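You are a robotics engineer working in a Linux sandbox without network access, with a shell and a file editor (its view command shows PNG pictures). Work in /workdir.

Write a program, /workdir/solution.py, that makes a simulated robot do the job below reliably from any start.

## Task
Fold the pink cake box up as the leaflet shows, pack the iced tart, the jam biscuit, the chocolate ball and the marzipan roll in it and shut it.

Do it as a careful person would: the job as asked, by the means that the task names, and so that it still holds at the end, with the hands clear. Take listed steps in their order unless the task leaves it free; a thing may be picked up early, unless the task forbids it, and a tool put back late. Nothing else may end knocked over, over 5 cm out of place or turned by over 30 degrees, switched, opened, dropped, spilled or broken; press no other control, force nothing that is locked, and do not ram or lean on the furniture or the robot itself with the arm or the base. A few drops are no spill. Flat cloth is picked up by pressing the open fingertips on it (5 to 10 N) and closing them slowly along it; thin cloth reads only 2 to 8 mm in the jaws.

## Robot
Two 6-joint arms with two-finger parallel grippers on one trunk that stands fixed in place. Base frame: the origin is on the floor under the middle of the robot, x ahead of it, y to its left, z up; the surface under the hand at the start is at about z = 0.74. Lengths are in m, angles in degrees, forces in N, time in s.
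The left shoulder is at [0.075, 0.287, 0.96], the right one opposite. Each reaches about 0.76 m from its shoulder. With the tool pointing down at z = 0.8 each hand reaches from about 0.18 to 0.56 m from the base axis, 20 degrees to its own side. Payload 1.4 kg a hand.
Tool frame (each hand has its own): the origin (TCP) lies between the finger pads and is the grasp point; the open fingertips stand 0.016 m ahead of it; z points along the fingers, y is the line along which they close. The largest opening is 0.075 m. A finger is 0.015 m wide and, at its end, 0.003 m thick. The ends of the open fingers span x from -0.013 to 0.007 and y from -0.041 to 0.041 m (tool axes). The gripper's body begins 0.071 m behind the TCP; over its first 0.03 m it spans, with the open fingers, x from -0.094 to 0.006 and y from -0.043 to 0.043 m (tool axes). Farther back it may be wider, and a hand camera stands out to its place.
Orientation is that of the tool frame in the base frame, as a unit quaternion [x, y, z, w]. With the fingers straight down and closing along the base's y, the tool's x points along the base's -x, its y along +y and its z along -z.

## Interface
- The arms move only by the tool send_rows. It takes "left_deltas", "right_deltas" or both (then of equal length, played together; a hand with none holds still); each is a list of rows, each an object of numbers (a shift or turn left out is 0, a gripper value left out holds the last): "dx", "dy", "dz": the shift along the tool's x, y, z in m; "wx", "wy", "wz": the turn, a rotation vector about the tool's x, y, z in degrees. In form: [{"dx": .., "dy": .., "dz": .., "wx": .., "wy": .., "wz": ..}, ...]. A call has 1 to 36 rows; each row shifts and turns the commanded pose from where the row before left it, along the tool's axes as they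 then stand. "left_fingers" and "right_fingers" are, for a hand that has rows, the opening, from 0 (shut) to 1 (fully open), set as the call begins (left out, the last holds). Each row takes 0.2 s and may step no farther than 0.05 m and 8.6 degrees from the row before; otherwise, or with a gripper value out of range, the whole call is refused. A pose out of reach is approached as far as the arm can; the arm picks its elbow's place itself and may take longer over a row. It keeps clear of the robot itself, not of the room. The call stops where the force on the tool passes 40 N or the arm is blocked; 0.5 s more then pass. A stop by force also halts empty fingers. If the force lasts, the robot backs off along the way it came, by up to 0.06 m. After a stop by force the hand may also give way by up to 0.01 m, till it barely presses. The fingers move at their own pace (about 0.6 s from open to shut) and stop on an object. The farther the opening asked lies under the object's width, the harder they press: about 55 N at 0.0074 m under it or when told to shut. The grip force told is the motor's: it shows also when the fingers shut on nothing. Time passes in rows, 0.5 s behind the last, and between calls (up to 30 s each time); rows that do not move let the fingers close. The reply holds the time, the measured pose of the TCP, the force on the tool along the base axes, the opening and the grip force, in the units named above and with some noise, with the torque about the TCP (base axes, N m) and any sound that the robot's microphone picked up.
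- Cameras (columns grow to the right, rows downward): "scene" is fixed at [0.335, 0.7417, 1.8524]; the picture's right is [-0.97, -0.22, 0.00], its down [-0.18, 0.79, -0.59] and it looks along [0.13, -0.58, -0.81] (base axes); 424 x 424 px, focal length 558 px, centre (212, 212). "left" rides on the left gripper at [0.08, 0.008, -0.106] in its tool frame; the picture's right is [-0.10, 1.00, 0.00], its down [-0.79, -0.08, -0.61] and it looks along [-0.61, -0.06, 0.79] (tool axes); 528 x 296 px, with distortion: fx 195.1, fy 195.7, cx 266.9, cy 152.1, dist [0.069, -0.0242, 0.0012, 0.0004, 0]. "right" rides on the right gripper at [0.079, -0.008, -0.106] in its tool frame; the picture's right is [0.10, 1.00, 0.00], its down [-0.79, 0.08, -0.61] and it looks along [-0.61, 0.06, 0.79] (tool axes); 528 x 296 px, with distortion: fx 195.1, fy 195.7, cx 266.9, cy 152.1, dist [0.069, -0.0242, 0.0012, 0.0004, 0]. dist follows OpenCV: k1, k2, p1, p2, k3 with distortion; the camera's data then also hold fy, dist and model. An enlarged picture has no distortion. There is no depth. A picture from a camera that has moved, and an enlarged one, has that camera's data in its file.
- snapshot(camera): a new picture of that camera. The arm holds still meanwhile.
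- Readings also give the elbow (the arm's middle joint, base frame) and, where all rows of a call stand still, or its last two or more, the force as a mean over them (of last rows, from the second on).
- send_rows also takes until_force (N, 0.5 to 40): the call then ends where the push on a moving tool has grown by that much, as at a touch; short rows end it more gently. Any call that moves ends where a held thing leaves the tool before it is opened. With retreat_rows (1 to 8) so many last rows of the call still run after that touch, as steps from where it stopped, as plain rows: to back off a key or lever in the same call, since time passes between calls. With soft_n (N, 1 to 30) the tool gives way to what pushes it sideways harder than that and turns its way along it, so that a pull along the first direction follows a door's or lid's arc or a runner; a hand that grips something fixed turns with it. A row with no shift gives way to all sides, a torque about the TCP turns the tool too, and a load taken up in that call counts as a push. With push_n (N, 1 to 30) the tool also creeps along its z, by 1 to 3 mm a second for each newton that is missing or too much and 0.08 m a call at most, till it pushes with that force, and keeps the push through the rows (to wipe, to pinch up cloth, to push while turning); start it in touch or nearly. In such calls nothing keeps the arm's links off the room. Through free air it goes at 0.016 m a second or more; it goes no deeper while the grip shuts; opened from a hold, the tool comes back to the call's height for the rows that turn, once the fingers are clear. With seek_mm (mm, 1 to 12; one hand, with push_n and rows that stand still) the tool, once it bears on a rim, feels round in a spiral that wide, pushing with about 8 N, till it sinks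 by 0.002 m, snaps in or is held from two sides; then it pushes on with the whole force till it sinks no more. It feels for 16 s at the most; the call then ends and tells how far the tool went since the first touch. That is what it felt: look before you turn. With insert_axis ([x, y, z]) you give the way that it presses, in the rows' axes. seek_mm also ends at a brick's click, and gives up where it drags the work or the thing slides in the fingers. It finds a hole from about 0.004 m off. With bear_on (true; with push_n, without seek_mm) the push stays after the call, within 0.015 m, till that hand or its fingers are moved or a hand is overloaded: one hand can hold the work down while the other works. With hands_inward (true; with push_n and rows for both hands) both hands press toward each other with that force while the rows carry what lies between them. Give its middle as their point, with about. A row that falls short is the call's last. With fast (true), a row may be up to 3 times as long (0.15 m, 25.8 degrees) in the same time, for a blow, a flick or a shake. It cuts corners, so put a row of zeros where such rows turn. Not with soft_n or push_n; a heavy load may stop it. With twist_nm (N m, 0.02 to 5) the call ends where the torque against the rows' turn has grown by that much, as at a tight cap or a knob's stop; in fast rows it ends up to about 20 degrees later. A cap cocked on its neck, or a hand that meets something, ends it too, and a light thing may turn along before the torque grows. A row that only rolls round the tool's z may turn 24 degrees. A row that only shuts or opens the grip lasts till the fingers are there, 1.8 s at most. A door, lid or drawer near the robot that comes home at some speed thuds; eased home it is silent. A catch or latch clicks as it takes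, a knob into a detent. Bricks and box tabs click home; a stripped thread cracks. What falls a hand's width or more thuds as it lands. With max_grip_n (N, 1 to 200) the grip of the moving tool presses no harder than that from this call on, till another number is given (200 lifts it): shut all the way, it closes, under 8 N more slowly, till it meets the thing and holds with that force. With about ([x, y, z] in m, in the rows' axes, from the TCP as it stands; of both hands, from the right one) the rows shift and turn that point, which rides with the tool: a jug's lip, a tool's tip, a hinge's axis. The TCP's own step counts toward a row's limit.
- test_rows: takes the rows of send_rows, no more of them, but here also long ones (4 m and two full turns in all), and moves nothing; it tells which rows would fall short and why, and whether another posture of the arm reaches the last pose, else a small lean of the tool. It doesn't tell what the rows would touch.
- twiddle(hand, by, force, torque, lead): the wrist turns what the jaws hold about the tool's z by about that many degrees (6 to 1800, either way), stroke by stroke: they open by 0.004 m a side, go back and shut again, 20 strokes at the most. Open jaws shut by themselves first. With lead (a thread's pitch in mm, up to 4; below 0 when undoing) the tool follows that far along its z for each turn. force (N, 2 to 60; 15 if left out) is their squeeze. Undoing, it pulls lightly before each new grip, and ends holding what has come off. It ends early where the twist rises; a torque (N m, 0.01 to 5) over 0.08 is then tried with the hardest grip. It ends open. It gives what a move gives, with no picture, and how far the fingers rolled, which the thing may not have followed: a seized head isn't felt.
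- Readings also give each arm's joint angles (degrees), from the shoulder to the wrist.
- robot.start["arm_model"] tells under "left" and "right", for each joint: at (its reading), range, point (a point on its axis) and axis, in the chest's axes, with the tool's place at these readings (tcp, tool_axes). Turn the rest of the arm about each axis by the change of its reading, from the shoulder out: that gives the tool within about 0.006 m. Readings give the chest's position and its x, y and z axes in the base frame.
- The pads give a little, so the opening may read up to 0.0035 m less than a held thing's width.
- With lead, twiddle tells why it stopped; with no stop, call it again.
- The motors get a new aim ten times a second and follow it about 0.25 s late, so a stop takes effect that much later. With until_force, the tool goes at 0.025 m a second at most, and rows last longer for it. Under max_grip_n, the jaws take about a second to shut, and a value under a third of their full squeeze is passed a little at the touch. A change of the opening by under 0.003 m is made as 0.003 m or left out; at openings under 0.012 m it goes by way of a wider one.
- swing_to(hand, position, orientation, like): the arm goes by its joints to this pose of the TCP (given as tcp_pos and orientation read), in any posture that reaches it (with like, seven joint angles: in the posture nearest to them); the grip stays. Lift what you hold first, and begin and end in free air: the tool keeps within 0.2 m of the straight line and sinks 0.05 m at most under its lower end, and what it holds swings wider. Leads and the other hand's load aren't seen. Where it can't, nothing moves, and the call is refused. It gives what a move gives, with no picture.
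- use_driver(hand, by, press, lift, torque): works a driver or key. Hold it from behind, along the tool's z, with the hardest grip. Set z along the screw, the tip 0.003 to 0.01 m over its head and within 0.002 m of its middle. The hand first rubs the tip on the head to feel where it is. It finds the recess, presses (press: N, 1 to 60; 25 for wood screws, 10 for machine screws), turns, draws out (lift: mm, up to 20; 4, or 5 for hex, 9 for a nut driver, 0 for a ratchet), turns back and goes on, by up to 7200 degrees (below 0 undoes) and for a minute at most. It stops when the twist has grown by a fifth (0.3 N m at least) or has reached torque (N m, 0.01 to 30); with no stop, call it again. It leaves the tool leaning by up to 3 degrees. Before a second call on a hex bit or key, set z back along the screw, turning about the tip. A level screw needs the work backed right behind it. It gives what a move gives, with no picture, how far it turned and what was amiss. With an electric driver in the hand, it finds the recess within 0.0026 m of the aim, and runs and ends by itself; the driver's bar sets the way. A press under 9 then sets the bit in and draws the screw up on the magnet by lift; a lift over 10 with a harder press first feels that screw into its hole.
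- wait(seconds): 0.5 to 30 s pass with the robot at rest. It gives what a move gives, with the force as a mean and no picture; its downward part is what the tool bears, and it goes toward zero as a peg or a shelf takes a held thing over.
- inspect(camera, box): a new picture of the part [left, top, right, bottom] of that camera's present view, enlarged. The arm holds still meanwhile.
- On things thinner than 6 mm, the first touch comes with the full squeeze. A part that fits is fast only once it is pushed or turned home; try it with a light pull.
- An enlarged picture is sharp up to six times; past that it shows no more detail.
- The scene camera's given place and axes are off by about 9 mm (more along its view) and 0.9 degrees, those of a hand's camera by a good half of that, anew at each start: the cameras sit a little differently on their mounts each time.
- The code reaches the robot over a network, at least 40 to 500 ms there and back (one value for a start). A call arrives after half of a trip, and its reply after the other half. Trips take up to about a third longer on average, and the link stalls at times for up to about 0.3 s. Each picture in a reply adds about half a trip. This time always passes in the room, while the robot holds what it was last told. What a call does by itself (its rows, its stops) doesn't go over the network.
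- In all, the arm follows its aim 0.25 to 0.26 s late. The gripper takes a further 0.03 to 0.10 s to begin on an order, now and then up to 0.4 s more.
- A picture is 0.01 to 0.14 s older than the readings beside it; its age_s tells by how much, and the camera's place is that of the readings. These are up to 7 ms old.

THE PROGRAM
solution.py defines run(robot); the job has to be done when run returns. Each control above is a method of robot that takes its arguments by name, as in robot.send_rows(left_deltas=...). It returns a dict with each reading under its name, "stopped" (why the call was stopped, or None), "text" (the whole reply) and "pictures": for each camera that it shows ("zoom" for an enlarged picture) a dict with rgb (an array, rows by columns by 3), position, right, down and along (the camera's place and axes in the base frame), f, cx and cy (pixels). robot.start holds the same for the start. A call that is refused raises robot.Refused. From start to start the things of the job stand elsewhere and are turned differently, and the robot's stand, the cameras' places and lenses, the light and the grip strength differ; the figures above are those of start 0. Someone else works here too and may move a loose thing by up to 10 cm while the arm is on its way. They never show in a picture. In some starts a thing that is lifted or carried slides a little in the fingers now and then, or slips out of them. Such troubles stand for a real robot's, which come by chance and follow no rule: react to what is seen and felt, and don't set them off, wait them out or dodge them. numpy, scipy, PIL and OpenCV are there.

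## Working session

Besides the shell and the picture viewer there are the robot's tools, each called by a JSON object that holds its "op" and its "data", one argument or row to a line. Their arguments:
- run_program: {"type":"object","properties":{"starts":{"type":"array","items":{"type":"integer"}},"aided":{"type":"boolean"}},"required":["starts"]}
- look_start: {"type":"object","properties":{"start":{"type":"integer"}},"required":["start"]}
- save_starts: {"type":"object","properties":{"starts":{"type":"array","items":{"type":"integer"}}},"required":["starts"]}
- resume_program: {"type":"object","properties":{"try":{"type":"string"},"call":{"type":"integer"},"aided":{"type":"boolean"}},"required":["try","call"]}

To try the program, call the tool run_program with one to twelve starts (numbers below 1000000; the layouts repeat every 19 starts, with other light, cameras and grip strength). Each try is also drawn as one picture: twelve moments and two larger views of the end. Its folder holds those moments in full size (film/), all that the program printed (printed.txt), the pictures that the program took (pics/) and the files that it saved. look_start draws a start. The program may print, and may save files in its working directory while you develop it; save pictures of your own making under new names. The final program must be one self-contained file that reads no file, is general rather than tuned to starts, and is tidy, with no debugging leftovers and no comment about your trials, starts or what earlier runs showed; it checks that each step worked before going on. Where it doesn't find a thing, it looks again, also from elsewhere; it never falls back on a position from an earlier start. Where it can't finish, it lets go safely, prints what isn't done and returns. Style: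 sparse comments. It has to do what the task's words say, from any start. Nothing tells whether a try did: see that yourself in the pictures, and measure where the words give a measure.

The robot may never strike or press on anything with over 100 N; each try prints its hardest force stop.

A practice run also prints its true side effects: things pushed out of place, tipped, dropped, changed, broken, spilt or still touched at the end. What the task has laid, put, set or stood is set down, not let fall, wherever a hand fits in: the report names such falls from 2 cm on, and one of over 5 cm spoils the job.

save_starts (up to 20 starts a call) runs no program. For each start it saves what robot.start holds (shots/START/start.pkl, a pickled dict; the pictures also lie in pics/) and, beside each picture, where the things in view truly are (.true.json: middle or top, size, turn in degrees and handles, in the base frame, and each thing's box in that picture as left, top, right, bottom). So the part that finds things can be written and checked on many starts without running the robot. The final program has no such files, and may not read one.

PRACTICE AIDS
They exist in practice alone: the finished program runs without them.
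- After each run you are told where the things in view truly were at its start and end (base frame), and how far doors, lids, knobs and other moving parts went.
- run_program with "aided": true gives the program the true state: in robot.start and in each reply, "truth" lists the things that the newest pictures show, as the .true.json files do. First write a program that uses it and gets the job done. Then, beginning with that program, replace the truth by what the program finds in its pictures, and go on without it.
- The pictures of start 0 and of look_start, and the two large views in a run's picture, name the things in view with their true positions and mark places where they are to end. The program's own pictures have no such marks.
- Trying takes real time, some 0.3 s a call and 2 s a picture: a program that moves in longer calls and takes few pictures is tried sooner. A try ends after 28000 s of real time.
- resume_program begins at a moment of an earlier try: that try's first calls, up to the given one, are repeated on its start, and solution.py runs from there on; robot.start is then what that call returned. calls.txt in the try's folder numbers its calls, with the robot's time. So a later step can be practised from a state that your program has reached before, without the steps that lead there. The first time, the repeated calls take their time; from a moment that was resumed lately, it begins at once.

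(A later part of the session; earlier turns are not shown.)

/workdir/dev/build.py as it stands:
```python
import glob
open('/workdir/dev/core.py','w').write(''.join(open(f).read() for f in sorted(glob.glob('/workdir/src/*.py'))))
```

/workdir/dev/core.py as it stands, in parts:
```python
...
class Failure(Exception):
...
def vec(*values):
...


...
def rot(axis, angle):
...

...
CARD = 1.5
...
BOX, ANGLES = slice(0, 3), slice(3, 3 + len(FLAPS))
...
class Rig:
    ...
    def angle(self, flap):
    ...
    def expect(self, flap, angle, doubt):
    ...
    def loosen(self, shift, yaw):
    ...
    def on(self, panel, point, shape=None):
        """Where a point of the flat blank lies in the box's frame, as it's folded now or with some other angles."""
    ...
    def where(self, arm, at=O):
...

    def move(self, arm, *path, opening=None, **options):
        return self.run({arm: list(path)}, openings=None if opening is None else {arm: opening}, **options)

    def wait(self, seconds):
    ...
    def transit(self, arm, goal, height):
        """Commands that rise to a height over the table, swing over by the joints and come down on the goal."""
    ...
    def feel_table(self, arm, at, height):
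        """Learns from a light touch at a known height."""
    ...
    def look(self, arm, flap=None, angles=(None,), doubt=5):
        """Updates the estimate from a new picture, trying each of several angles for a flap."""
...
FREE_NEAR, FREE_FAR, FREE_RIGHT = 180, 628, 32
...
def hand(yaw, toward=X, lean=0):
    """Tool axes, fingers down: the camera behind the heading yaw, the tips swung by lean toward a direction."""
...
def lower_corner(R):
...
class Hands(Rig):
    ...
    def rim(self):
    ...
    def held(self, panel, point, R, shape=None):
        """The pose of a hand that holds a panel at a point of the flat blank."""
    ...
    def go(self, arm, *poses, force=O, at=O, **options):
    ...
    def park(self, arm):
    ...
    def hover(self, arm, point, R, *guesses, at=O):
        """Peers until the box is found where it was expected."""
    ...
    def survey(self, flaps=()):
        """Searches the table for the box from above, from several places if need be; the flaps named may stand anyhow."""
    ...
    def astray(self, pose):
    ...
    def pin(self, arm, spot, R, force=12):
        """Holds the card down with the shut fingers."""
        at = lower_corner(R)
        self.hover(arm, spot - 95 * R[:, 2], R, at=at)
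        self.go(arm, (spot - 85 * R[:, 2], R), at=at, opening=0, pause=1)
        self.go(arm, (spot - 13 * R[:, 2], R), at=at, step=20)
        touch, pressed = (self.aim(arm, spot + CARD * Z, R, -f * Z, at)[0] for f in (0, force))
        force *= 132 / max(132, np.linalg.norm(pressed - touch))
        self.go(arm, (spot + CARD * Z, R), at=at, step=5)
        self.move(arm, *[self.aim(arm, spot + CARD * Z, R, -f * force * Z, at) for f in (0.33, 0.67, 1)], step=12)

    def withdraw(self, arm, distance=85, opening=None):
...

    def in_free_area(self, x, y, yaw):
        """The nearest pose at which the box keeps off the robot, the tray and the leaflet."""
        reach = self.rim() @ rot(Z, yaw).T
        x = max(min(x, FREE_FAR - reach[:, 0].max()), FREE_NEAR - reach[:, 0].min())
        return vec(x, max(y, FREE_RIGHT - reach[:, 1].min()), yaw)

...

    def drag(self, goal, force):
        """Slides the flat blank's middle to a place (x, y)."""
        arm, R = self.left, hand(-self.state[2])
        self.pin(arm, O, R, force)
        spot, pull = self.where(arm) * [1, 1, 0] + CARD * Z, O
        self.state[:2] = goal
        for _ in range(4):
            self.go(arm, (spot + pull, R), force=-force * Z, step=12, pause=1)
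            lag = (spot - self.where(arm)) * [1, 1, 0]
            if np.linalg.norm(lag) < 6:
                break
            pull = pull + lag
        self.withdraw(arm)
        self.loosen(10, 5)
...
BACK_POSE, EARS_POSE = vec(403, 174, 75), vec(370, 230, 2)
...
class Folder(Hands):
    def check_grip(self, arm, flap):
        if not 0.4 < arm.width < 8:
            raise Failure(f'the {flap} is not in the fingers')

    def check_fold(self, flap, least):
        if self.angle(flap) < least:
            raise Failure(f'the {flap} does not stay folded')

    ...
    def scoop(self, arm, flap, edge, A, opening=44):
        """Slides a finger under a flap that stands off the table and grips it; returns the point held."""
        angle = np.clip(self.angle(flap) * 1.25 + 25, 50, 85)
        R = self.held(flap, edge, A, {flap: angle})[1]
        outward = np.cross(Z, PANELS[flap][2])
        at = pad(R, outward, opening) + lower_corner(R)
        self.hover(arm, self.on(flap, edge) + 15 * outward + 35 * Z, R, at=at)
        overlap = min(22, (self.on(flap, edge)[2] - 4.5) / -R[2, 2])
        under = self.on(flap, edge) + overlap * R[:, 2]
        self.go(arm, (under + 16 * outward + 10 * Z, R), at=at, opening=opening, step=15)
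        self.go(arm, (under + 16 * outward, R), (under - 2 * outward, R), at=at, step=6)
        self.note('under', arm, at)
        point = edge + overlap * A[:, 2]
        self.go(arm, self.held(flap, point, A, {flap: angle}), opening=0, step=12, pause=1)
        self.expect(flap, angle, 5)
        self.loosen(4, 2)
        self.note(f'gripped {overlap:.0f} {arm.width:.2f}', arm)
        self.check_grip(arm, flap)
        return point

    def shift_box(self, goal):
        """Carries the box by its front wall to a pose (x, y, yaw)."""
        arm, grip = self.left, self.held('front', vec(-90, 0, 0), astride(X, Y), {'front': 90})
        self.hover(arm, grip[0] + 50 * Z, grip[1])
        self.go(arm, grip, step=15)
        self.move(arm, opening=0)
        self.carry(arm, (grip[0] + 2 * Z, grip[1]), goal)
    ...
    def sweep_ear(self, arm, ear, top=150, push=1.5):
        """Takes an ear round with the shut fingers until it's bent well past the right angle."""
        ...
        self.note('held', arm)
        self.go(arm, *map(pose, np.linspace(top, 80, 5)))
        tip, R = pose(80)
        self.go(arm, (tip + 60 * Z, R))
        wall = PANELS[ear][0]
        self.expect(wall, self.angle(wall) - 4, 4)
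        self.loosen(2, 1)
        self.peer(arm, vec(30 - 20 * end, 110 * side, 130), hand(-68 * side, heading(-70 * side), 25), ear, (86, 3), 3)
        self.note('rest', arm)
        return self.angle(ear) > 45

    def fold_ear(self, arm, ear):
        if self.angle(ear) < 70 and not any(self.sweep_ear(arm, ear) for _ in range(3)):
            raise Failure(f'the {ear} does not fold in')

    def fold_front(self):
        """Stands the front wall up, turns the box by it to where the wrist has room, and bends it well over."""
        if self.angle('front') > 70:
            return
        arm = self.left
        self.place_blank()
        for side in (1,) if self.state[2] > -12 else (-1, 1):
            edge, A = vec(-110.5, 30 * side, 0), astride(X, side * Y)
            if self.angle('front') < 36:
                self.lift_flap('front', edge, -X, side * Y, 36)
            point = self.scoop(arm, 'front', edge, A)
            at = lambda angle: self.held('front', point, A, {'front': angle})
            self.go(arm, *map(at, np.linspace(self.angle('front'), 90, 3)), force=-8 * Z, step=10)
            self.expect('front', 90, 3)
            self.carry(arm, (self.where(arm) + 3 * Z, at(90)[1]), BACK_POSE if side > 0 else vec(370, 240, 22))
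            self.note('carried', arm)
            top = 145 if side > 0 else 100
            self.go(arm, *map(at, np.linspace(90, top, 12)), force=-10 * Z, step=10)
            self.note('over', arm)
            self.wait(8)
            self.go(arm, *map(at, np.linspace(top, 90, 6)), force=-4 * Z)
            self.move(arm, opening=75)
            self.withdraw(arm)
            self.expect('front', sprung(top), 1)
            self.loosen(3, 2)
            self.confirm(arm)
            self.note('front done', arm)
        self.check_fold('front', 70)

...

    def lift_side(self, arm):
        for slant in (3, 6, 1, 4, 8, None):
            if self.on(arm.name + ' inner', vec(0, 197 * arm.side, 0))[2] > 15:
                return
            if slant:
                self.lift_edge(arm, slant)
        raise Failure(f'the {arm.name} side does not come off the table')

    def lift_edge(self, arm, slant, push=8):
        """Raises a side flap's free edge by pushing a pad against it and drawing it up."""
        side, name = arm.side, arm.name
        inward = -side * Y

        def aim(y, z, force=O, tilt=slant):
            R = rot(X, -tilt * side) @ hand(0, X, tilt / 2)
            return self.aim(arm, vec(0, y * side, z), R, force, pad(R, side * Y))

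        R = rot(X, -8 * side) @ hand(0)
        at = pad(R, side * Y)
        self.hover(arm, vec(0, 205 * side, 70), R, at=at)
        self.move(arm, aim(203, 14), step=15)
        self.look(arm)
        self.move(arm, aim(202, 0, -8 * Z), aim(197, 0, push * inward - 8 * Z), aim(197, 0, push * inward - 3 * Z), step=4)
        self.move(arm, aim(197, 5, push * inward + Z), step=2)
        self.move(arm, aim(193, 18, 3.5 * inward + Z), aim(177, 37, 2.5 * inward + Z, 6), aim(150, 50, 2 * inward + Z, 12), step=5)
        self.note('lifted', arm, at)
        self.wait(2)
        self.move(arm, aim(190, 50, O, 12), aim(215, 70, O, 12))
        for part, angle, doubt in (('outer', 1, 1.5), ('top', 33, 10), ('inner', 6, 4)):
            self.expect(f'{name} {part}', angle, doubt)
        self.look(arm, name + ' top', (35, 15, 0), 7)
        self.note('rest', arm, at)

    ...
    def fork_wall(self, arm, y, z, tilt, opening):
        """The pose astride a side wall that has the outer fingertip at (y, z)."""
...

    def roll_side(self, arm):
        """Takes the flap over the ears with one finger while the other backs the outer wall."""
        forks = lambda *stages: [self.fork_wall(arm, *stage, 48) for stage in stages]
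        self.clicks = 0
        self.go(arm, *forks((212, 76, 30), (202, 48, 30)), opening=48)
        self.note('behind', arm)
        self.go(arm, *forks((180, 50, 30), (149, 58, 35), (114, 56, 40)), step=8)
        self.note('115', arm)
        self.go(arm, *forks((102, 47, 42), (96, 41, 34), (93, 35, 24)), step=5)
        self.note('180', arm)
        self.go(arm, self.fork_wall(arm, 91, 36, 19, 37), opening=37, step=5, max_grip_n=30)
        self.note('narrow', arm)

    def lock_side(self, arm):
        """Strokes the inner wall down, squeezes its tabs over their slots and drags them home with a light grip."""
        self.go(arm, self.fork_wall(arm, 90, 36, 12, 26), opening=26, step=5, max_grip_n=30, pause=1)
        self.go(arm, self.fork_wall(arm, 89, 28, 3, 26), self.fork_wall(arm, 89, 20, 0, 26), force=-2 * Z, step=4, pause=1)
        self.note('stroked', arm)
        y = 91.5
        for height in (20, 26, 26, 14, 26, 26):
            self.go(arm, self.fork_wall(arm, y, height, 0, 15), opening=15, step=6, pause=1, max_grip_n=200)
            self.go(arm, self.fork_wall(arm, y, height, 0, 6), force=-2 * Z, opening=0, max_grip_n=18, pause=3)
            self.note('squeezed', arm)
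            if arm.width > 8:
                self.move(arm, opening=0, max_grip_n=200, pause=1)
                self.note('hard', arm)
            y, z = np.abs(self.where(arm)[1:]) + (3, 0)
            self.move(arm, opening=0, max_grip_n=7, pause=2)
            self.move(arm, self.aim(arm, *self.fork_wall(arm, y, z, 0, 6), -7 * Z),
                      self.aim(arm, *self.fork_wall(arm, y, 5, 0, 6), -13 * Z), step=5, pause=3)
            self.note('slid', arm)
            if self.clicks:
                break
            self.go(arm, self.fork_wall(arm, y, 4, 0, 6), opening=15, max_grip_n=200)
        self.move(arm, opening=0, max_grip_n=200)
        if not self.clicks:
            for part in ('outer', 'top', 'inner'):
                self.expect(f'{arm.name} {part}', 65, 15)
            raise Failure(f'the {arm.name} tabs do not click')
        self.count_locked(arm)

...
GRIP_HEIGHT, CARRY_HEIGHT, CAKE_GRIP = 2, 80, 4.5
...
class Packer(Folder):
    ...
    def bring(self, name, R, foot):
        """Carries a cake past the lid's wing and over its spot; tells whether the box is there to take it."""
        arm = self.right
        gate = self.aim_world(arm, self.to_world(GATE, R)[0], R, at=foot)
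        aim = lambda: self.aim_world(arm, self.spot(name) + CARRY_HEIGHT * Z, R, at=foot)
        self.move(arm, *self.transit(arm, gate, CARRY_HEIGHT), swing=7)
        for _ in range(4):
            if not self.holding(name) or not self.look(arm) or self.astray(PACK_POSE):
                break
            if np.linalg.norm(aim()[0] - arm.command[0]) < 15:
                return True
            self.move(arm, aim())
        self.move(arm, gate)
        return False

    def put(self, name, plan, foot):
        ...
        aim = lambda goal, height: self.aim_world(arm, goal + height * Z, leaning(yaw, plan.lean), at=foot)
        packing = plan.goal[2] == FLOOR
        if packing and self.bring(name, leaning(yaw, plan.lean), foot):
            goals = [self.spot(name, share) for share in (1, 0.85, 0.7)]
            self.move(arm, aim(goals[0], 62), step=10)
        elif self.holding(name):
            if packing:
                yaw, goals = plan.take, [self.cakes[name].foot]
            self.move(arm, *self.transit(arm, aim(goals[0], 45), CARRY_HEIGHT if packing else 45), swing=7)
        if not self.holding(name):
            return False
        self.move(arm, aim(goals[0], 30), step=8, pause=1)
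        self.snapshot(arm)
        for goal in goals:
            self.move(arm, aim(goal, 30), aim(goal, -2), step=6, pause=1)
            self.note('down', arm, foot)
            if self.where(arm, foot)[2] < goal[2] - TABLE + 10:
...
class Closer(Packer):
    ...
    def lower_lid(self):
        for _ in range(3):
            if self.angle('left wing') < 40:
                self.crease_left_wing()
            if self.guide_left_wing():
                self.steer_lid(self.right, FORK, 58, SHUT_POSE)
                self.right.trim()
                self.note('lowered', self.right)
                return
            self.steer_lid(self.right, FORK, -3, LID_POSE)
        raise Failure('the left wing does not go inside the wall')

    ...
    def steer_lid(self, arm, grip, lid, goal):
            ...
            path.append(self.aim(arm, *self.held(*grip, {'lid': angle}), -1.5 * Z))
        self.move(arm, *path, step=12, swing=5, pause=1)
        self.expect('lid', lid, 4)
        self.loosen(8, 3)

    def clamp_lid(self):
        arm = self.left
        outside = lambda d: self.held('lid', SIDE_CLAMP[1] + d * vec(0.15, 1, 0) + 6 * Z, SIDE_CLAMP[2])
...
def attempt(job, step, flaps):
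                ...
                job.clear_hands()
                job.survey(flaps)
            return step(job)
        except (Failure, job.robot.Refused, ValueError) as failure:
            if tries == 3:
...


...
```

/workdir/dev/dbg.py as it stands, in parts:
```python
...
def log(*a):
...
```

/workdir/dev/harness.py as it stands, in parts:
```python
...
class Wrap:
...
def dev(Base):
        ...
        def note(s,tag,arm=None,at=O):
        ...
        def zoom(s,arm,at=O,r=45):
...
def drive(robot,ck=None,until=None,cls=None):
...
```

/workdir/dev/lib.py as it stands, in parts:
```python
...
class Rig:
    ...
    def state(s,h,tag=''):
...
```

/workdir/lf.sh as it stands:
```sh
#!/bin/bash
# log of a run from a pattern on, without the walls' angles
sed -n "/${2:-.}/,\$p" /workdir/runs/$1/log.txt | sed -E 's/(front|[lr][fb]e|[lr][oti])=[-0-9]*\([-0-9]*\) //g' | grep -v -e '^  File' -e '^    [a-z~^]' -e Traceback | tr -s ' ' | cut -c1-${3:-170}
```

```bash
cd /workdir; cat > solution.py <<'E'
import sys; sys.path.insert(0,'/workdir/dev')
from harness import *
class T(Closer):
    def lift_edge(self, arm, slant, push=8):
        side, name = arm.side, arm.name
        inward = -side * Y
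        def aim(y, z, force=O, tilt=slant):
            R = rot(X, -tilt * side) @ hand(0, X, tilt / 2)
            return self.aim(arm, vec(0, y * side, z), R, force, pad(R, side * Y))
        R = rot(X, -8 * side) @ hand(0)
        at = pad(R, side * Y)
        self.hover(arm, vec(0, 205 * side, 70), R, at=at)
        self.move(arm, aim(203, 14), step=15)
        self.look(arm); self.note('looked',arm,at); self.zoom(arm,at,25)
        self.move(arm, aim(202, 0, -8 * Z),step=4); self.note('down',arm,at); self.zoom(arm,at,25)
        self.move(arm,aim(197, 0, push * inward - 8 * Z), step=4); self.note('push',arm,at); self.zoom(arm,at,25)
        self.move(arm,aim(197, 0, push * inward - 3 * Z), step=4); self.note('push2',arm,at)
        self.move(arm, aim(197, 5, push * inward + Z), step=2); self.note('up',arm,at); self.zoom(arm,at,25)
        self.move(arm, aim(193, 18, 3.5 * inward + Z), step=5); self.note('up2',arm,at)
@guard
def run(robot):
    g=dev(T)(robot,'/workdir/runs/086_start4007/ck_fold_right_side.pkl'); g.shots=[]
    g.lift_edge(g.left,3)
E
sed -n '/ck fold_left_ears/,/ck fold_right_side/p' runs/086_start4007/log.txt | grep -E 'lifted|rest|look' | cut -c1-200
```

```text
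  look#187 r ok=True shift 5 n157 sp0.017 bare0.01 su7 0.9s
187 411s rest r [  48.1 -115.6  128.7] f [ 0. -0.  0.] w75 | front=81(81) back=62(59) rfe=84(86) rbe=-1(-3) | [376 236   4]  [371 233   2]
200 438s rest r [  11.5 -110.7  128.1] f [-0.  0.  0.] w75 | front=81(80) back=59(58) rfe=84(87) rbe=87(86) | [376 236   4]  [371 234   2]
214 473s lifted r [   0.4 -134.7   54.8] f [ 0.6  0.4 -0.1] w75 | back=60(59) lfe=86(89) rfe=84(86) rbe=87(86) | [377 239   4]  [371 234   3]
217 479s rest r [  -2.8 -215.7   69. ] f [ 0.  0. -0.] w75 | back=60(59) lfe=86(89) rt=-1(-4) ri=-0(5) rfe=84(86) | [377 239   4]  [371 233   3]
225 501s lifted r [   1.2 -141.9   55.6] f [ 0.   1.2 -0. ] w75 | back=60(60) lfe=86(89) ro=12(2) rt=60(-5) ri=14(4) rfe=84(86) rbe=86(86) | [378 240   5]  [371 234   3]
  look#228 r ok=True shift 3 n184 sp0.000 bare0.02 su18 0.2s rt=32(22)
228 507s rest r [  -3.3 -215.    70.1] f [ 0.  0. -0.] w75 | back=60(59) lfe=86(89) ro=0(3) rt=32(22) ri=3(7) rfe=84(86) | [378 240   5]  [371 233   3]
237 530s rest r [   0.2 -204.9   81. ] f [-0. -0.  0.] w56 | front=85(89) back=60(59) lfe=86(87) ro=44(42) rt=32(29) ri=4(8) | [378 240   5]  [371 233   3]
```

{"op": "resume_program", "data": {
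  "try": "086_start4007",
  "call": 270,
  "aided": true
}}

```text
start 4007: the program ran to its end; ended at 620 s after 18 calls; force stops 0; side effects: cakebox right side is still touched; cakebox right inner is still touched; cakebox left inner is still touched; picture: runs/087_start4007/film.png
truly, at the start (base frame, m): pink cake box middle [0.336, 0.229, 0.741], turned -94.0 degrees; iced tart middle [0.392, -0.104, 0.756], turned -33.0 degrees; pink cake box inside top [0.34, 0.228, 0.742], turned -94.0 degrees; jam biscuit middle [0.472, -0.156, 0.756], turned -33.0 degrees; chocolate ball middle [0.327, -0.205, 0.759], turned -33.0 degrees; marzipan roll middle [0.408, -0.257, 0.756], turned -27.0 degrees; cake sheet middle [0.4, -0.181, 0.744], turned -33.0 degrees; pink cake box right outer wall middle [0.327, 0.112, 0.741], turned to -0.0 degrees (shut 90.0, open 0.0); pink cake box right wall top middle [0.325, 0.084, 0.741], turned to 0.0 degrees (shut 90.0, open 0.0); pink cake box right front ear middle [0.245, 0.121, 0.741], turned to -0.0 degrees (shut 90.0, open 0.0); pink cake box right inner wall middle [0.323, 0.056, 0.741], turned to 0.0 degrees (shut 90.0, open 0.0); pink cake box right back ear middle [0.41, 0.109, 0.741], turned to 0.0 degrees (shut 90.0, open 0.0); pink cake box front wall middle [0.252, 0.235, 0.741], turned to 0.0 degrees (shut 90.0, open 0.0); pink cake box back wall middle [0.421, 0.222, 0.741], turned to -0.0 degrees (shut 90.0, open 0.0); pink cake box right lid wing middle [0.498, 0.114, 0.741], turned to 0.0 degrees (shut 90.0, open 0.0); pink cake box left outer wall middle [0.345, 0.345, 0.741], turned to -0.0 degrees (shut 90.0, open 0.0)
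truly, at the end (base frame, m): pink cake box middle [0.37, 0.236, 0.741], turned -85.0 degrees; pink cake box inside top [0.374, 0.236, 0.742], turned -85.0 degrees; chocolate ball middle [0.327, -0.205, 0.759], turned -33.0 degrees; pink cake box right inner wall middle [0.377, 0.15, 0.767], turned to 89.6 degrees (shut 90.0, open 0.0); pink cake box right outer wall middle [0.378, 0.145, 0.767], turned to 90.0 degrees (shut 90.0, open 0.0); pink cake box right wall top middle [0.377, 0.147, 0.793], turned to 91.0 degrees (shut 90.0, open 0.0); pink cake box left inner wall middle [0.356, 0.406, 0.756], turned to 6.6 degrees (shut 90.0, open 0.0); pink cake box right back ear middle [0.412, 0.15, 0.767], turned to 89.6 degrees (shut 90.0, open 0.0); pink cake box left wall top middle [0.358, 0.38, 0.747], turned to 7.0 degrees (shut 90.0, open 0.0); pink cake box right front ear middle [0.343, 0.144, 0.767], turned to 89.6 degrees (shut 90.0, open 0.0); pink cake box left outer wall middle [0.361, 0.352, 0.744], turned to 5.5 degrees (shut 90.0, open 0.0); pink cake box left front ear middle [0.328, 0.322, 0.767], turned to 86.3 degrees (shut 90.0, open 0.0); pink cake box left back ear middle [0.397, 0.328, 0.767], turned to 87.0 degrees (shut 90.0, open 0.0); pink cake box back wall middle [0.43, 0.241, 0.767], turned to 86.5 degrees (shut 90.0, open 0.0); pink cake box front wall middle [0.31, 0.231, 0.767], turned to 86.5 degrees (shut 90.0, open 0.0); pink cake box right lid wing middle [0.485, 0.143, 0.831], turned to 0.2 degrees (shut 90.0, open 0.0)
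truly, parts that move: pink cake box right outer wall turns from 90 (shut) to 0 (open) degrees: -0 at the start, -0 to 90 on the way, 90 at the end; pink cake box right wall top turns from 90 (shut) to 0 (open) degrees: 0 at the start, -0.6 to 97.9 on the way, 91 at the end; pink cake box right front ear turns from 90 (shut) to 0 (open) degrees: -0 at the start, -9.8 to 142.2 on the way, 89.6 at the end; pink cake box right inner wall turns from 90 (shut) to 0 (open) degrees: 0 at the start, -0.6 to 105 on the way, 89.6 at the end; pink cake box right back ear turns from 90 (shut) to 0 (open) degrees: 0 at the start, -3.2 to 146.7 on the way, 89.6 at the end; pink cake box front wall turns from 90 (shut) to 0 (open) degrees: 0 at the start, 0 to 145.5 on the way, 86.5 at the end; pink cake box back wall turns from 90 (shut) to 0 (open) degrees: -0 at the start, -0.1 to 139 on the way, 86.5 at the end; pink cake box right lid wing turns from 90 (shut) to 0 (open) degrees: 0 at the start, 0 to 0.3 on the way, 0.2 at the end
```

```bash
cd /workdir; sed -E 's/(front|back|lid|lw|[lr][fb]e|r[oti])=[-0-9]*\([-0-9]*\) //g' runs/087_start4007/log.txt | tr -s ' ' | cut -c1-170; python3 mont.py m.png 4 0.9 runs/087_start4007/ov/*h.jpg
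```

```text
274 600s looked l [ 12.4 210.8 18.3] f [-0. -0. 0.] w75 | | [372 241 3] tilt1 [363 236 1]
277 604s down l [ -6.7 195.6 -3.5] f [ 0.5 -0.6 -6.4] w75 | | [372 241 4] tilt1 [363 236 1]
280 609s push l [ -7.8 192.1 -3.6] f [ 0.7 -8.8 -6.4] w75 | | [372 241 4] tilt1 [363 236 1]
283 612s push2 l [ -9.7 188.9 -2.8] f [ 1. -7.9 -2. ] w75 | | [371 237 4] [363 236 1]
285 615s up l [-13.1 186.9 4.2] f [ 1.6 -6.9 -0.1] w75 | lt=6(0) li=6(0) | [370 236 5] [363 236 1]
288 619s up2 l [-12.9 186.3 16.4] f [ 1.8 -2.7 0.3] w75 | lo=5(0) lt=7(0) li=7(0) | [370 236 5] [363 236 1]
```

View /workdir/m.png

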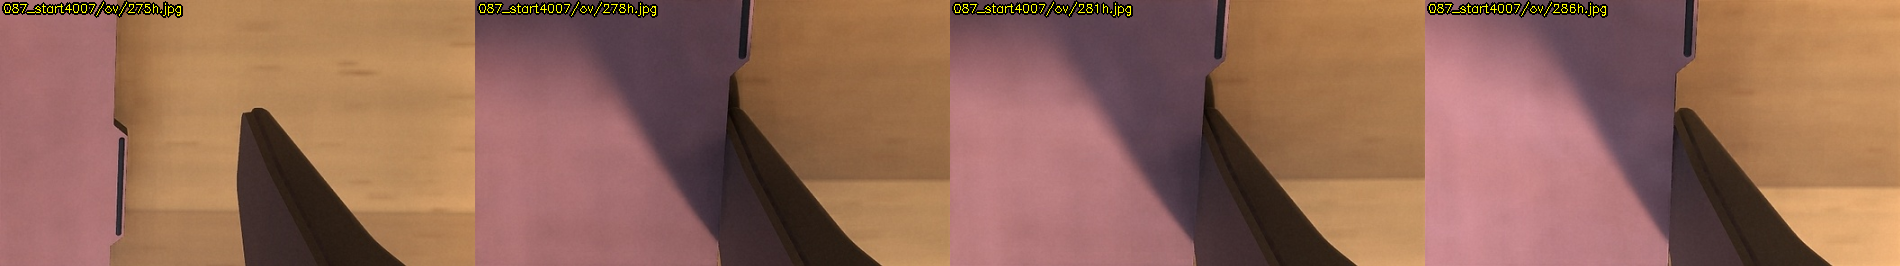

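```bash
cd /workdir; ./lf.sh 086_start3039 'ck fold_front' 200 | sed '/ck fold_left_ears/q' | head -50 | tail -42; ./lf.sh 086_start4007 '.' 170 | grep -B5 -A5 '# 58' 
```

```text
 look#129 r ok=True shift 18 n302 sp0.000 bare0.02 su10 0.1s front=85(93)
 look#131 r ok=True shift 1 n315 sp0.000 bare0.02 su1 0.1s front=85(94)
 look#137 l ok=True shift 1 n157 sp0.000 bare0.00 su3 0.1s front=85(94)
140 207s under l [159.5 111.7 4.3] f [ 0. -0.3 -0.6] w44 | lw=29(26) | [412 165 75] [402 169 74]
142 208s gripped 18 1.20 l [154.6 92.1 23.8] f [1.9 2.4 1.6] w1 | back=6(0) lid=-6(0) lw=63(63) | [412 165 75] [402 169 74]
144 216s over l [ 6.9 96.3 81.7] f [-0.8 -2.1 -6.1] w1 | back=140(0) lid=-77(0) lw=63(63) | [407 161 79] [402 169 74]
146 228s held l [ 6.9 96. 81.6] f [-1. -1.7 -5.6] w1 | back=140(0) lid=-77(0) lw=63(63) | [407 161 78] [402 169 74]
 look#151 l ok=True shift 12 n147 sp0.000 bare0.00 su3 0.1s front=85(94)
151 235s back done l [ 68.1 106.1 137.5] f [ 0. 0. -0.] w75 | back=75(76) lid=-37(-38) lw=36(36) | [408 162 77] [398 163 76]
== ck fold_back call 153 t 241.4
 look#155 l ok=True shift 11 n182 sp0.000 bare0.00 su41 0.7s front=85(96)
 look#162 l ok=True shift 11 n193 sp0.000 bare0.01 su18 0.1s front=85(96)
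 look#165 r ok=True shift 3 n169 sp0.012 bare0.04 su8 0.1s front=85(96)
 # 169 ['stopped in row 10 (right hand): the arm was blocked (hand on something outside); the commanded pose is now the measured one'] 'stopped in row 10 (right hand): the arm was blocked (hand o
 look#171 l ok=True shift 7 n111 sp0.000 bare0.01 su18 0.1s front=85(96)
174 280s behind l [-77.3 125.7 19.7] f [-0.7 0.4 0.8] w0 | back=71(66) | [383 225 4] [366 235 2]
176 284s swept l [-42. 52.6 18.8] f [0. 1. 1.9] w0 | back=69(66) | [409 212 -10] [366 235 2]
178 290s held l [-42. 52.2 18.9] f [0. 1.1 2. ] w0 | back=69(66) | [409 212 -10] [366 235 2]
 look#182 l ok=True shift 76 n293 sp0.000 bare0.04 su15 0.9s
182 298s rest l [-29.6 116.9 130.7] f [ 0. -0. 0.] w75 | back=69(63) | [412 214 -13] [406 221 -15]
 look#184 l ok=True shift 7 n126 sp0.015 bare0.01 su24 0.8s
187 308s behind l [-78.1 128.4 14.3] f [-0.3 0.2 0.3] w0 | back=69(65) | [412 214 -14] [401 222 -14]
189 312s swept l [-40.5 53.4 26.1] f [ 0.2 -0.2 -0.3] w0 | back=68(65) | [425 201 -25] [401 222 -14]
191 319s held l [-40.7 53.2 26. ] f [ 0.3 -0.2 -0.3] w0 | back=68(65) | [426 201 -25] [401 222 -14]
 look#195 l ok=True shift 72 n334 sp0.000 bare0.05 su3 0.9s lfe=8(0)
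195 327s rest l [-21.9 117.8 130.7] f [-0. 0. 0.] w75 | back=68(63) | [438 200 -32] [429 205 -33]
 look#197 l ok=True shift 4 n120 sp0.026 bare0.01 su9 0.8s lfe=8(0)
200 337s behind l [-74.7 128.4 16. ] f [-0.5 0.3 0.3] w0 | back=68(64) | [438 200 -32] [426 206 -33]
202 342s swept l [-37.2 52.3 25.3] f [-0.6 0.2 0.8] w0 | back=68(64) | [440 191 -38] [426 206 -33]
204 349s held l [-37.3 52.2 25.7] f [-0.6 0.2 0.7] w0 | back=68(64) | [440 191 -37] [426 206 -33]
 look#208 l ok=True shift 21 n213 sp0.000 bare0.03 su41 0.8s lfe=96(86)
208 358s rest l [ 32.8 118.7 131.7] f [0. 0. 0.] w75 | back=68(64) lw=35(37) | [440 192 -37] [426 201 -37]
 look#210 l ok=True shift 2 n207 sp0.000 bare0.01 su5 0.1s lfe=96(87)
 look#212 l ok=True shift 0 n211 sp0.000 bare0.01 su1 0.1s lfe=96(87)
 look#214 l ok=True shift 1 n212 sp0.000 bare0.01 su2 0.1s lfe=96(87)
 look#216 l ok=True shift 0 n205 sp0.000 bare0.01 su1 0.1s lfe=96(88)
RETRY 216 Failure('the left hand does not get to the box') ['fold_left_ears', 'fold_ear', '<genexpr>', 'sweep_ear', 'hover']
227 385s found l [-62.4 -52.2 208.8] f [ 0. 0. -0.] w75 | back=67(63) lid=-41(-38) lw=35(38) | [441 189 -37] [421 198 -38]
248 431s behind l [ 85.8 126.7 13.7] f [-1.3 0.7 2. ] w0 | back=67(62) lw=35(37) | [384 221 3] [371 230 2]
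250 435s swept l [49.6 55.4 36.5] f [-0.1 0.1 1. ] w0 | back=62(62) lw=35(37) | [384 221 3] [371 230 2]
252 442s held l [49.7 55.4 36.6] f [-0.1 0.1 0.9] w0 | back=62(62) lw=35(37) | [384 221 3] [371 230 2]
 look#256 l ok=True shift 1 n183 sp0.030 bare0.02 su2 1.0s lfe=96(89)
40 78s tilted l [-49.6 26.8 -1.5] f [ -1.5 0. -16.6] w48 | | [345 226 -4] [342 228 -4]
44 84s rest l [-47.9 29.6 116.8] f [0. 0. 0.] w75 | | [346 226 -4] [344 228 -4]
49 92s touch -0.5 | | [346 226 -4] [344 227 -4]
53 102s tilted l [-49.8 27.3 -1. ] f [ -1.3 -0.2 -15.5] w46 | | [348 225 -4] [344 228 -4]
57 108s rest l [-47.7 28.5 117.9] f [ 0. -0. 0.] w75 | | [350 225 -4] [345 230 -4]
 # 58 ["left hand out of reach, approached as far as the arm can: row 9 (row 9: the arm would meet the robot's body; short by 0.006 m and 1.0 degrees)"]
 # 60 ["left hand out of reach, approached as far as the arm can: row 1 (row 1: the arm would meet the robot's body; short by 0.014 m and 0.0 degrees)"]
62 118s under l [-93.5 28.6 6.2] f [ 1.9 0.8 -3.6] w44 | | [351 225 -4] [346 229 -4]
64 120s gripped 22 1.50 l [-62.1 27.7 33. ] f [ 0.6 0.5 -3.6] w2 | back=2(0) | [359 224 -5] tilt2 [346 229 -4]
67 130s carried l [-57.4 30.7 33.8] f [-0.7 0. 0.4] w2 | | [404 175 74] tilt1 [403 174 75]
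69 134s over l [-30.9 31.7 16.5] f [-1. -0.2 -9.9] w2 | | [404 175 75] [403 174 75]
```

```bash
cd /workdir; python3 - <<'E'
import sys; sys.path.insert(0,'dev'); from ed import *
sub(J,"                job.survey(flaps)\n","                job.survey(flaps)\n                job.park(job.left)\n")
# pin
sub(H,"""        self.move(arm, *[self.aim(arm, spot + CARD * Z, R, -f * force * Z, at) for f in (0.33, 0.67, 1)], step=12)
""","""        for push in force * vec(1, 0.8, 0.6):
            self.move(arm, *[self.aim(arm, spot + CARD * Z, R, -f * push * Z, at) for f in (0.33, 0.67, 1)], step=12)
            if not self.interrupted():
                return
        raise Failure(f'the {arm.name} hand cannot hold the box down')
""")
sub(R,"    def move(self, arm, *path,","""    def interrupted(self):
        return self.stopped not in (None, 'out of reach')

    def move(self, arm, *path,""")
cut(H,"    def in_free_area","    def drag(",'''    def in_free_area(self, x, y, yaw, margin=0):
        """The nearest pose at which the box keeps off the robot, the tray and the leaflet."""
        reach = self.rim() @ rot(Z, yaw).T
        x = max(min(x, FREE_FAR - reach[:, 0].max()), FREE_NEAR - reach[:, 0].min())
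        return vec(x, max(y, FREE_RIGHT + margin - reach[:, 1].min()), yaw)

    def check_grip(self, arm, flap):
        if self.interrupted() or not 0.4 < arm.width < 9:
            raise Failure(f'the {flap} is not in the fingers')

    def carry(self, arm, pose, goal):
        """Takes the box along to a pose (x, y, yaw) with a hand that holds a wall."""
        way, path = np.linspace(self.state[BOX], goal, 2 + int(abs(goal[2] - self.state[2]) / 12)), []
        for k, stage in enumerate(way):
            self.state[BOX] = self.in_free_area(*stage, 24 * (0 < k < len(way) - 1))
            path.append(self.aim(arm, *pose))
        self.move(arm, *path, step=14, swing=5, pause=1)
        self.loosen(5, 3)
        self.check_grip(arm, 'wall')

''')
cut(F,"    def check_grip","    def check_fold","")
sub(F,"""        self.note(f'gripped {overlap:.0f} {arm.width:.2f}', arm)
        self.check_grip(arm, flap)
        return point
""","""        self.note(f'gripped {overlap:.0f} {arm.width:.2f}', arm)
        if overlap < 20:
            point = edge + 22 * A[:, 2]
            self.move(arm, opening=13)
            self.go(arm, self.held(flap, point, A), step=4)
            self.move(arm, opening=0)
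            self.note(f'deeper {arm.width:.2f}', arm)
        self.check_grip(arm, flap)
        return point
""")
sub(F,"""            self.note('over', arm)
            self.wait(8)
""","""            self.note('over', arm)
            self.check_grip(arm, 'front')
            self.wait(8)
""")
sub(F,"""        self.note('over', arm)
        self.wait(12)
""","""        self.note('over', arm)
        self.check_grip(arm, 'left wing')
        self.wait(12)
""")
sub(F,"""        if self.angle(ear) < 70 and not any(self.sweep_ear(arm, ear) for _ in range(3)):
            raise Failure(f'the {ear} does not fold in')
""","""        for _ in range(3):
            if self.angle(ear) > 70:
                return
            self.sweep_ear(arm, ear)
            if self.astray(EARS_POSE):
                raise Failure('the box has slid from under the hand')
        self.check_fold(ear, 45)
""")
sub(F,"        self.note('rest', arm)\n        return self.angle(ear) > 45\n","        self.note('rest', arm)\n")
cut(F,"    def lift_side","        \"\"\"Raises a side flap's",'''    def lift_side(self, arm):
        lifted = lambda: self.on(arm.name + ' inner', vec(0, 197 * arm.side, 0))[2] > 15
        for slant, gap in ((3, 9), (6, 13), (1, 9), (4, 16), (8, 6)):
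            if not lifted():
                self.lift_edge(arm, slant, gap)
        if not lifted():
            raise Failure(f'the {arm.name} side does not come off the table')

    def lift_edge(self, arm, slant, gap, push=8):
''')
sub(F,"""        self.move(arm, aim(203, 14), step=15)
        self.look(arm)
        self.move(arm, aim(202, 0, -8 * Z), aim(197, 0, push * inward - 8 * Z), aim(197, 0, push * inward - 3 * Z), step=4)
""","""        self.move(arm, aim(197 + gap, 14), step=15)
        self.look(arm)
        self.move(arm, aim(197 + gap, 10), aim(197 + gap, 0, -5 * Z), step=4, pause=1)
        self.note('down', arm, at)
        self.feel_table(arm, at + lower_corner(rot(Y, -slant / 2) @ R), 0)
        self.move(arm, aim(197, 0, push * inward - 6 * Z), aim(197, 0, push * inward - 3 * Z), step=4, pause=1)
        self.note('against', arm, at)
""")
cut(F,"    def roll_side","    def lock_side",'''    def roll_side(self, arm):
        """Takes the flap over the ears with one finger while the other backs the outer wall, and strokes it down."""
        forks = lambda opening, *stages: [self.fork_wall(arm, *stage, opening) for stage in stages]
        self.clicks = 0
        self.go(arm, *forks(55, (218, 72, 30), (208, 45, 30)), opening=55)
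        self.note('behind', arm)
        self.go(arm, *forks(55, (186, 47, 30), (155, 54, 35)), step=8)
        for out in (0, 6, 12):
            self.go(arm, *forks(55, (119 + out, 52, 40)), opening=55, step=8)
            self.note('115', arm)
            self.go(arm, *forks(55, (107 + out, 42, 42), (101 + out, 37, 34)), step=5)
            self.go(arm, *forks(48, (93 + out / 2, 35, 24)), opening=48, step=5)
            self.note('180', arm)
            self.go(arm, *forks(37, (91, 36, 19)), opening=37, step=5, max_grip_n=30)
            self.go(arm, *forks(26, (90, 36, 12)), opening=26, step=5, pause=1)
            self.go(arm, *forks(26, (89, 28, 3), (89, 20, 0)), force=-2 * Z, step=4, pause=1)
            self.note('stroked', arm)
            if self.where(arm)[2] < 40:
                return
            self.go(arm, *forks(55, (112, 56, 25)), opening=55, step=8)
        raise Failure(f'the {arm.name} side does not go over the ears')

''')
cut(F,'        """Strokes the inner wall down, squeezes',"        y = 91.5",'''        """Squeezes the inner wall's tabs over their slots and drags them home with a light grip."""
''')
sub(P,"self.move(arm, *self.transit(arm, gate, CARRY_HEIGHT), swing=7)","self.move(arm, *self.transit(arm, gate, 50), swing=7)")
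sub(P,"self.transit(arm, aim(goals[0], 45), CARRY_HEIGHT if packing else 45)","self.transit(arm, aim(goals[0], 45), 50)")
sub(G,"""        self.move(arm, *path, step=12, swing=5, pause=1)
        self.expect('lid', lid, 4)
        self.loosen(8, 3)
""","""        self.move(arm, *path, step=12, swing=5, pause=1)
        self.expect('lid', lid, 4)
        self.loosen(8, 3)
        if self.interrupted():
            raise Failure('the lid is not in the fingers')
""")
E
python3 dev/build.py; cat > solution.py <<'E'
import sys; sys.path.insert(0,'/workdir/dev')
from harness import *
@guard
def run(robot): drive(robot,'/workdir/runs/086_start11036/ck_fold_left_ears.pkl','fold_left_side')
E
```

```text
(no output)
```

{"op": "resume_program", "data": {
  "try": "086_start11036",
  "call": 197,
  "aided": true
}}

```text
start 11036: the program ran to its end; ended at 583 s after 155 calls; force stops 0; side effects: none; picture: runs/088_start11036/film.png
truly, at the start (base frame, m): pink cake box middle [0.458, 0.169, 0.741], turned -88.0 degrees; iced tart middle [0.51, -0.221, 0.756], turned 95.0 degrees; pink cake box inside top [0.462, 0.169, 0.742], turned -88.0 degrees; jam biscuit middle [0.501, -0.125, 0.756], turned 95.0 degrees; chocolate ball middle [0.629, -0.209, 0.759], turned 95.0 degrees; marzipan roll middle [0.62, -0.114, 0.756], turned 101.0 degrees; pink cake box front wall middle [0.374, 0.167, 0.741], turned to 0.0 degrees (shut 90.0, open 0.0); pink cake box right front ear middle [0.378, 0.053, 0.741], turned to -0.0 degrees (shut 90.0, open 0.0); pink cake box left front ear middle [0.372, 0.281, 0.741], turned to -0.0 degrees (shut 90.0, open 0.0); pink cake box right outer wall middle [0.461, 0.052, 0.741], turned to -0.0 degrees (shut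 90.0, open 0.0); pink cake box right wall top middle [0.462, 0.024, 0.741], turned to 0.0 degrees (shut 90.0, open 0.0); pink cake box right inner wall middle [0.463, -0.004, 0.741], turned to 0.0 degrees (shut 90.0, open 0.0); pink cake box left outer wall middle [0.455, 0.286, 0.741], turned to -0.0 degrees (shut 90.0, open 0.0); pink cake box left wall top middle [0.454, 0.314, 0.741], turned to 0.0 degrees (shut 90.0, open 0.0); pink cake box back wall middle [0.543, 0.171, 0.741], turned to -0.0 degrees (shut 90.0, open 0.0); pink cake box right back ear middle [0.544, 0.057, 0.741], turned to 0.0 degrees (shut 90.0, open 0.0)
truly, at the end (base frame, m): pink cake box middle [0.388, 0.206, 0.741], turned -90.0 degrees; iced tart middle [0.51, -0.221, 0.756], turned 95.0 degrees; pink cake box inside top [0.392, 0.206, 0.742], turned -90.0 degrees; jam biscuit middle [0.501, -0.125, 0.756], turned 95.0 degrees; chocolate ball middle [0.629, -0.209, 0.759], turned 95.0 degrees; marzipan roll middle [0.62, -0.114, 0.756], turned 101.0 degrees; pink cake box left lid wing middle [0.489, 0.307, 0.837], turned to 16.4 degrees (shut 90.0, open 0.0); pink cake box left wall top middle [0.388, 0.295, 0.793], turned to 91.0 degrees (shut 90.0, open 0.0); pink cake box left outer wall middle [0.388, 0.297, 0.767], turned to 89.5 degrees (shut 90.0, open 0.0); pink cake box lid middle [0.491, 0.206, 0.831], turned to -47.4 degrees (shut 90.0, open 0.0); pink cake box tuck flap middle [0.551, 0.206, 0.884], turned to 0.3 degrees (shut 90.0, open 0.0); pink cake box back wall middle [0.447, 0.206, 0.767], turned to 88.7 degrees (shut 90.0, open 0.0); pink cake box front wall middle [0.329, 0.206, 0.767], turned to 88.9 degrees (shut 90.0, open 0.0); pink cake box right wall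 top middle [0.389, 0.117, 0.793], turned to 90.0 degrees (shut 90.0, open 0.0); pink cake box right inner wall middle [0.389, 0.119, 0.767], turned to 90.4 degrees (shut 90.0, open 0.0); pink cake box right lid wing middle [0.493, 0.104, 0.833], turned to 0.3 degrees (shut 90.0, open 0.0)
truly, parts that move: pink cake box front wall turns from 90 (shut) to 0 (open) degrees: 0 at the start, 0 to 144.5 on the way, 88.9 at the end; pink cake box right front ear turns from 90 (shut) to 0 (open) degrees: -0 at the start, -7.8 to 144.9 on the way, 89.5 at the end; pink cake box left front ear turns from 90 (shut) to 0 (open) degrees: -0 at the start, -7.8 to 152.2 on the way, 89.5 at the end; pink cake box right outer wall turns from 90 (shut) to 0 (open) degrees: -0 at the start, -0.2 to 90.4 on the way, 89.5 at the end; pink cake box right wall top turns from 90 (shut) to 0 (open) degrees: 0 at the start, 0 to 102.2 on the way, 90 at the end; pink cake box right inner wall turns from 90 (shut) to 0 (open) degrees: 0 at the start, 0 to 107.3 on the way, 90.4 at the end; pink cake box left outer wall turns from 90 (shut) to 0 (open) degrees: -0 at the start, -0 to 90.5 on the way, 89.5 at the end; pink cake box left wall top turns from 90 (shut) to 0 (open) degrees: 0 at the start, 0 to 102.6 on the way, 91 at the end
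```

```bash
cd /workdir; cat > ls.sh <<'E'
#!/bin/bash
# log from a pattern on, only the side flaps' angles
sed -n "/${2:-.}/,\$p" /workdir/runs/$1/log.txt | sed -E 's/(front|back|lid|lw|rw|[lr][fb]e)=[-0-9]*\([-0-9]*\) //g' | grep -v -e '^  File' -e '^    [a-z~^]' -e Traceback | tr -s ' ' | cut -c1-${3:-150}
E
chmod +x ls.sh; ./ls.sh 088_start11036 stood | grep -v -e before -e under; cat > solution.py <<'E'
import sys; sys.path.insert(0,'/workdir/dev')
from harness import *
@guard
def run(robot): drive(robot,'/workdir/runs/086_start12049/ck_fold_front.pkl','fold_left_ears')
E
```

```text
233 394s stood r [-64.5 -44.9 38.2] f [ 1.9 -0.2 -0.2] w0 | | [386 215 0] [374 236 2]
240 404s down r [ 0.1 -207.4 -1.6] f [ 0. 1.1 -5.3] w75 | | [386 215 0] [373 235 3]
240 404s touch -1.7 | | [386 215 0] [373 235 3]
242 410s against r [ -1.7 -192. -0.2] f [ 1. 8. -3.7] w75 | | [386 215 0] [373 235 3]
245 417s lifted r [ 2.5 -142.1 54.4] f [ 0.1 1.2 -0. ] w75 | ro=7(0) rt=64(0) ri=16(0) | [387 217 0] [373 235 3]
248 421s rest r [ -0.2 -216.1 66.9] f [0. 0. 0.] w75 | rt=33(32) ri=5(4) | [387 217 0] [373 235 3]
254 431s up r [ 1.6 -76.5 75.8] f [ 0.1 1.1 -1. ] w56 | ro=74(1) rt=55(32) ri=11(4) | [387 217 0] [373 235 3]
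257 440s rest r [ 0.6 -204. 82.8] f [-0. -0. 0.] w56 | ro=40(40) rt=34(31) ri=6(9) | [387 217 0] [373 235 3]
264 450s ear gripped l [41.3 87.7 38.1] f [-0.1 0.1 -0.1] w1 | ro=40(40) rt=34(32) ri=5(9) | [386 216 0] [376 234 2]
267 457s ear down l [24.3 89.7 30.6] f [ 2.5 0. -4. ] w1 | rt=34(32) ri=5(9) | [388 215 1] tilt1 [376 234 2]
271 463s behind r [ -11.1 -186.2 59.9] f [ 0.2 0.5 -0.8] w55 | ro=40(40) rt=34(31) ri=5(8) | [389 215 1] tilt1 [376 232 4]
274 467s 115 r [ -7.3 -101.3 71.9] f [ 0.5 1.8 -1.9] w55 | ro=73(40) rt=43(31) ri=7(8) | [386 217 0] tilt1 [376 232 4]
277 470s 180 r [ -4.6 -68. 54.1] f [ 0.2 0.4 -2.2] w48 | ro=90(40) rt=64(31) ri=13(8) | [387 217 0] tilt1 [376 232 4]
281 476s stroked r [ -9.5 -78.2 26.7] f [ 0.2 -0.4 -4.3] w26 | ro=90(40) rt=102(31) ri=44(8) | [384 218 0] [376 232 4]
284 478s squeezed r [ -4.8 -85.2 24. ] f [ 0.5 -0.3 -3.7] w13 | ro=89(40) rt=94(31) ri=71(8) | [386 215 1] tilt1 [376 232 4]
286 480s hard r [ -5.2 -84.5 25.3] f [ 0.8 -0.3 -4.2] w11 | ro=90(40) rt=85(31) ri=83(8) | [386 215 2] tilt1 [376 232 4]
289 486s slid r [ -6.9 -85.7 20.2] f [ 0.7 0.1 -17.7] w12 | ro=90(40) rt=84(31) ri=85(8) | [385 216 2] [376 232 4]
293 491s squeezed r [ -9.5 -90.7 25.9] f [ 1. 1. -4.2] w6 | ro=90(40) rt=73(31) ri=107(8) | [386 212 1] tilt1 [376 232 4]
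 # 295 ['heard: click, click']
296 496s slid r [ -9.2 -91.3 2.7] f [ -0.1 -0.5 -13.1] w6 | ro=90(40) rt=90(31) ri=91(8) | [387 214 2] [376 232 4]
== ck fold_right_side call 298 t 499.5
304 507s down l [ -3.4 202.1 -2.5] f [ 0.2 -0.5 -3.1] w75 | | [387 214 2] [374 233 4]
304 507s touch -2.5 | | [387 214 2] [374 233 4]
306 511s against l [ -5.3 190. -1.5] f [ 0.2 -7.6 -2.3] w75 | | [387 212 2] [374 234 4]
309 518s lifted l [ -2.5 145.5 50.6] f [-0.2 -1.1 1.4] w75 | lo=12(0) lt=51(0) li=16(0) | [387 211 2] [374 234 4]
312 522s rest l [ -0.6 217.5 68.4] f [-0. -0. -0.] w75 | lt=25(26) li=4(3) | [387 211 2] [374 233 4]
318 532s up l [-3.1 77.3 71.5] f [ 0.2 -0.8 -0.5] w56 | lo=83(1) lt=39(26) li=9(3) | [387 211 2] [374 233 4]
321 541s rest l [ -1.1 203.1 80.6] f [-0. 0. -0.] w56 | lo=46(46) lt=26(27) li=5(8) | [387 211 2] [374 233 4]
323 543s behind l [ -7.5 183.1 60.2] f [-0.3 0.1 -0.1] w56 | lo=46(46) lt=26(27) li=5(8) | [387 211 2] [374 233 4]
326 547s 115 l [ -9.4 100.9 70.9] f [ 0.7 -1.7 -1.6] w56 | lo=79(46) lt=33(27) li=7(8) | [387 211 2] [374 233 4]
329 550s 180 l [-7.8 73.3 48.8] f [ 0.9 -1.7 -3.7] w48 | lo=90(46) lt=69(27) li=14(8) | [387 211 2] [374 233 4]
333 556s stroked l [-8.1 77. 19.7] f [-0.1 0.2 -1.7] w26 | lo=90(46) lt=103(27) li=47(8) | [387 211 2] [374 233 4]
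 # 334 ['stopped in row 4 (left hand): the held thing left the tool; the commanded pose is now the measured one'] 'stopped in row 4 (left hand): the h
337 561s squeezed l [-7.3 88. 19.2] f [-0.7 0.2 -0.4] w6 | lo=90(46) lt=72(27) li=108(8) | [389 211 2] [374 233 4]
 # 339 ['heard: click, click']
340 566s slid l [-10.6 88.5 1. ] f [-0.8 -0.6 -8.3] w6 | lo=90(46) lt=91(27) li=89(8) | [389 211 2] [374 233 4]
 look#347 l ok=True shift 7 n121 sp0.023 bare0.01 su5 0.6s lw=16(24)
== ck fold_left_side call 352 t 583.2
```

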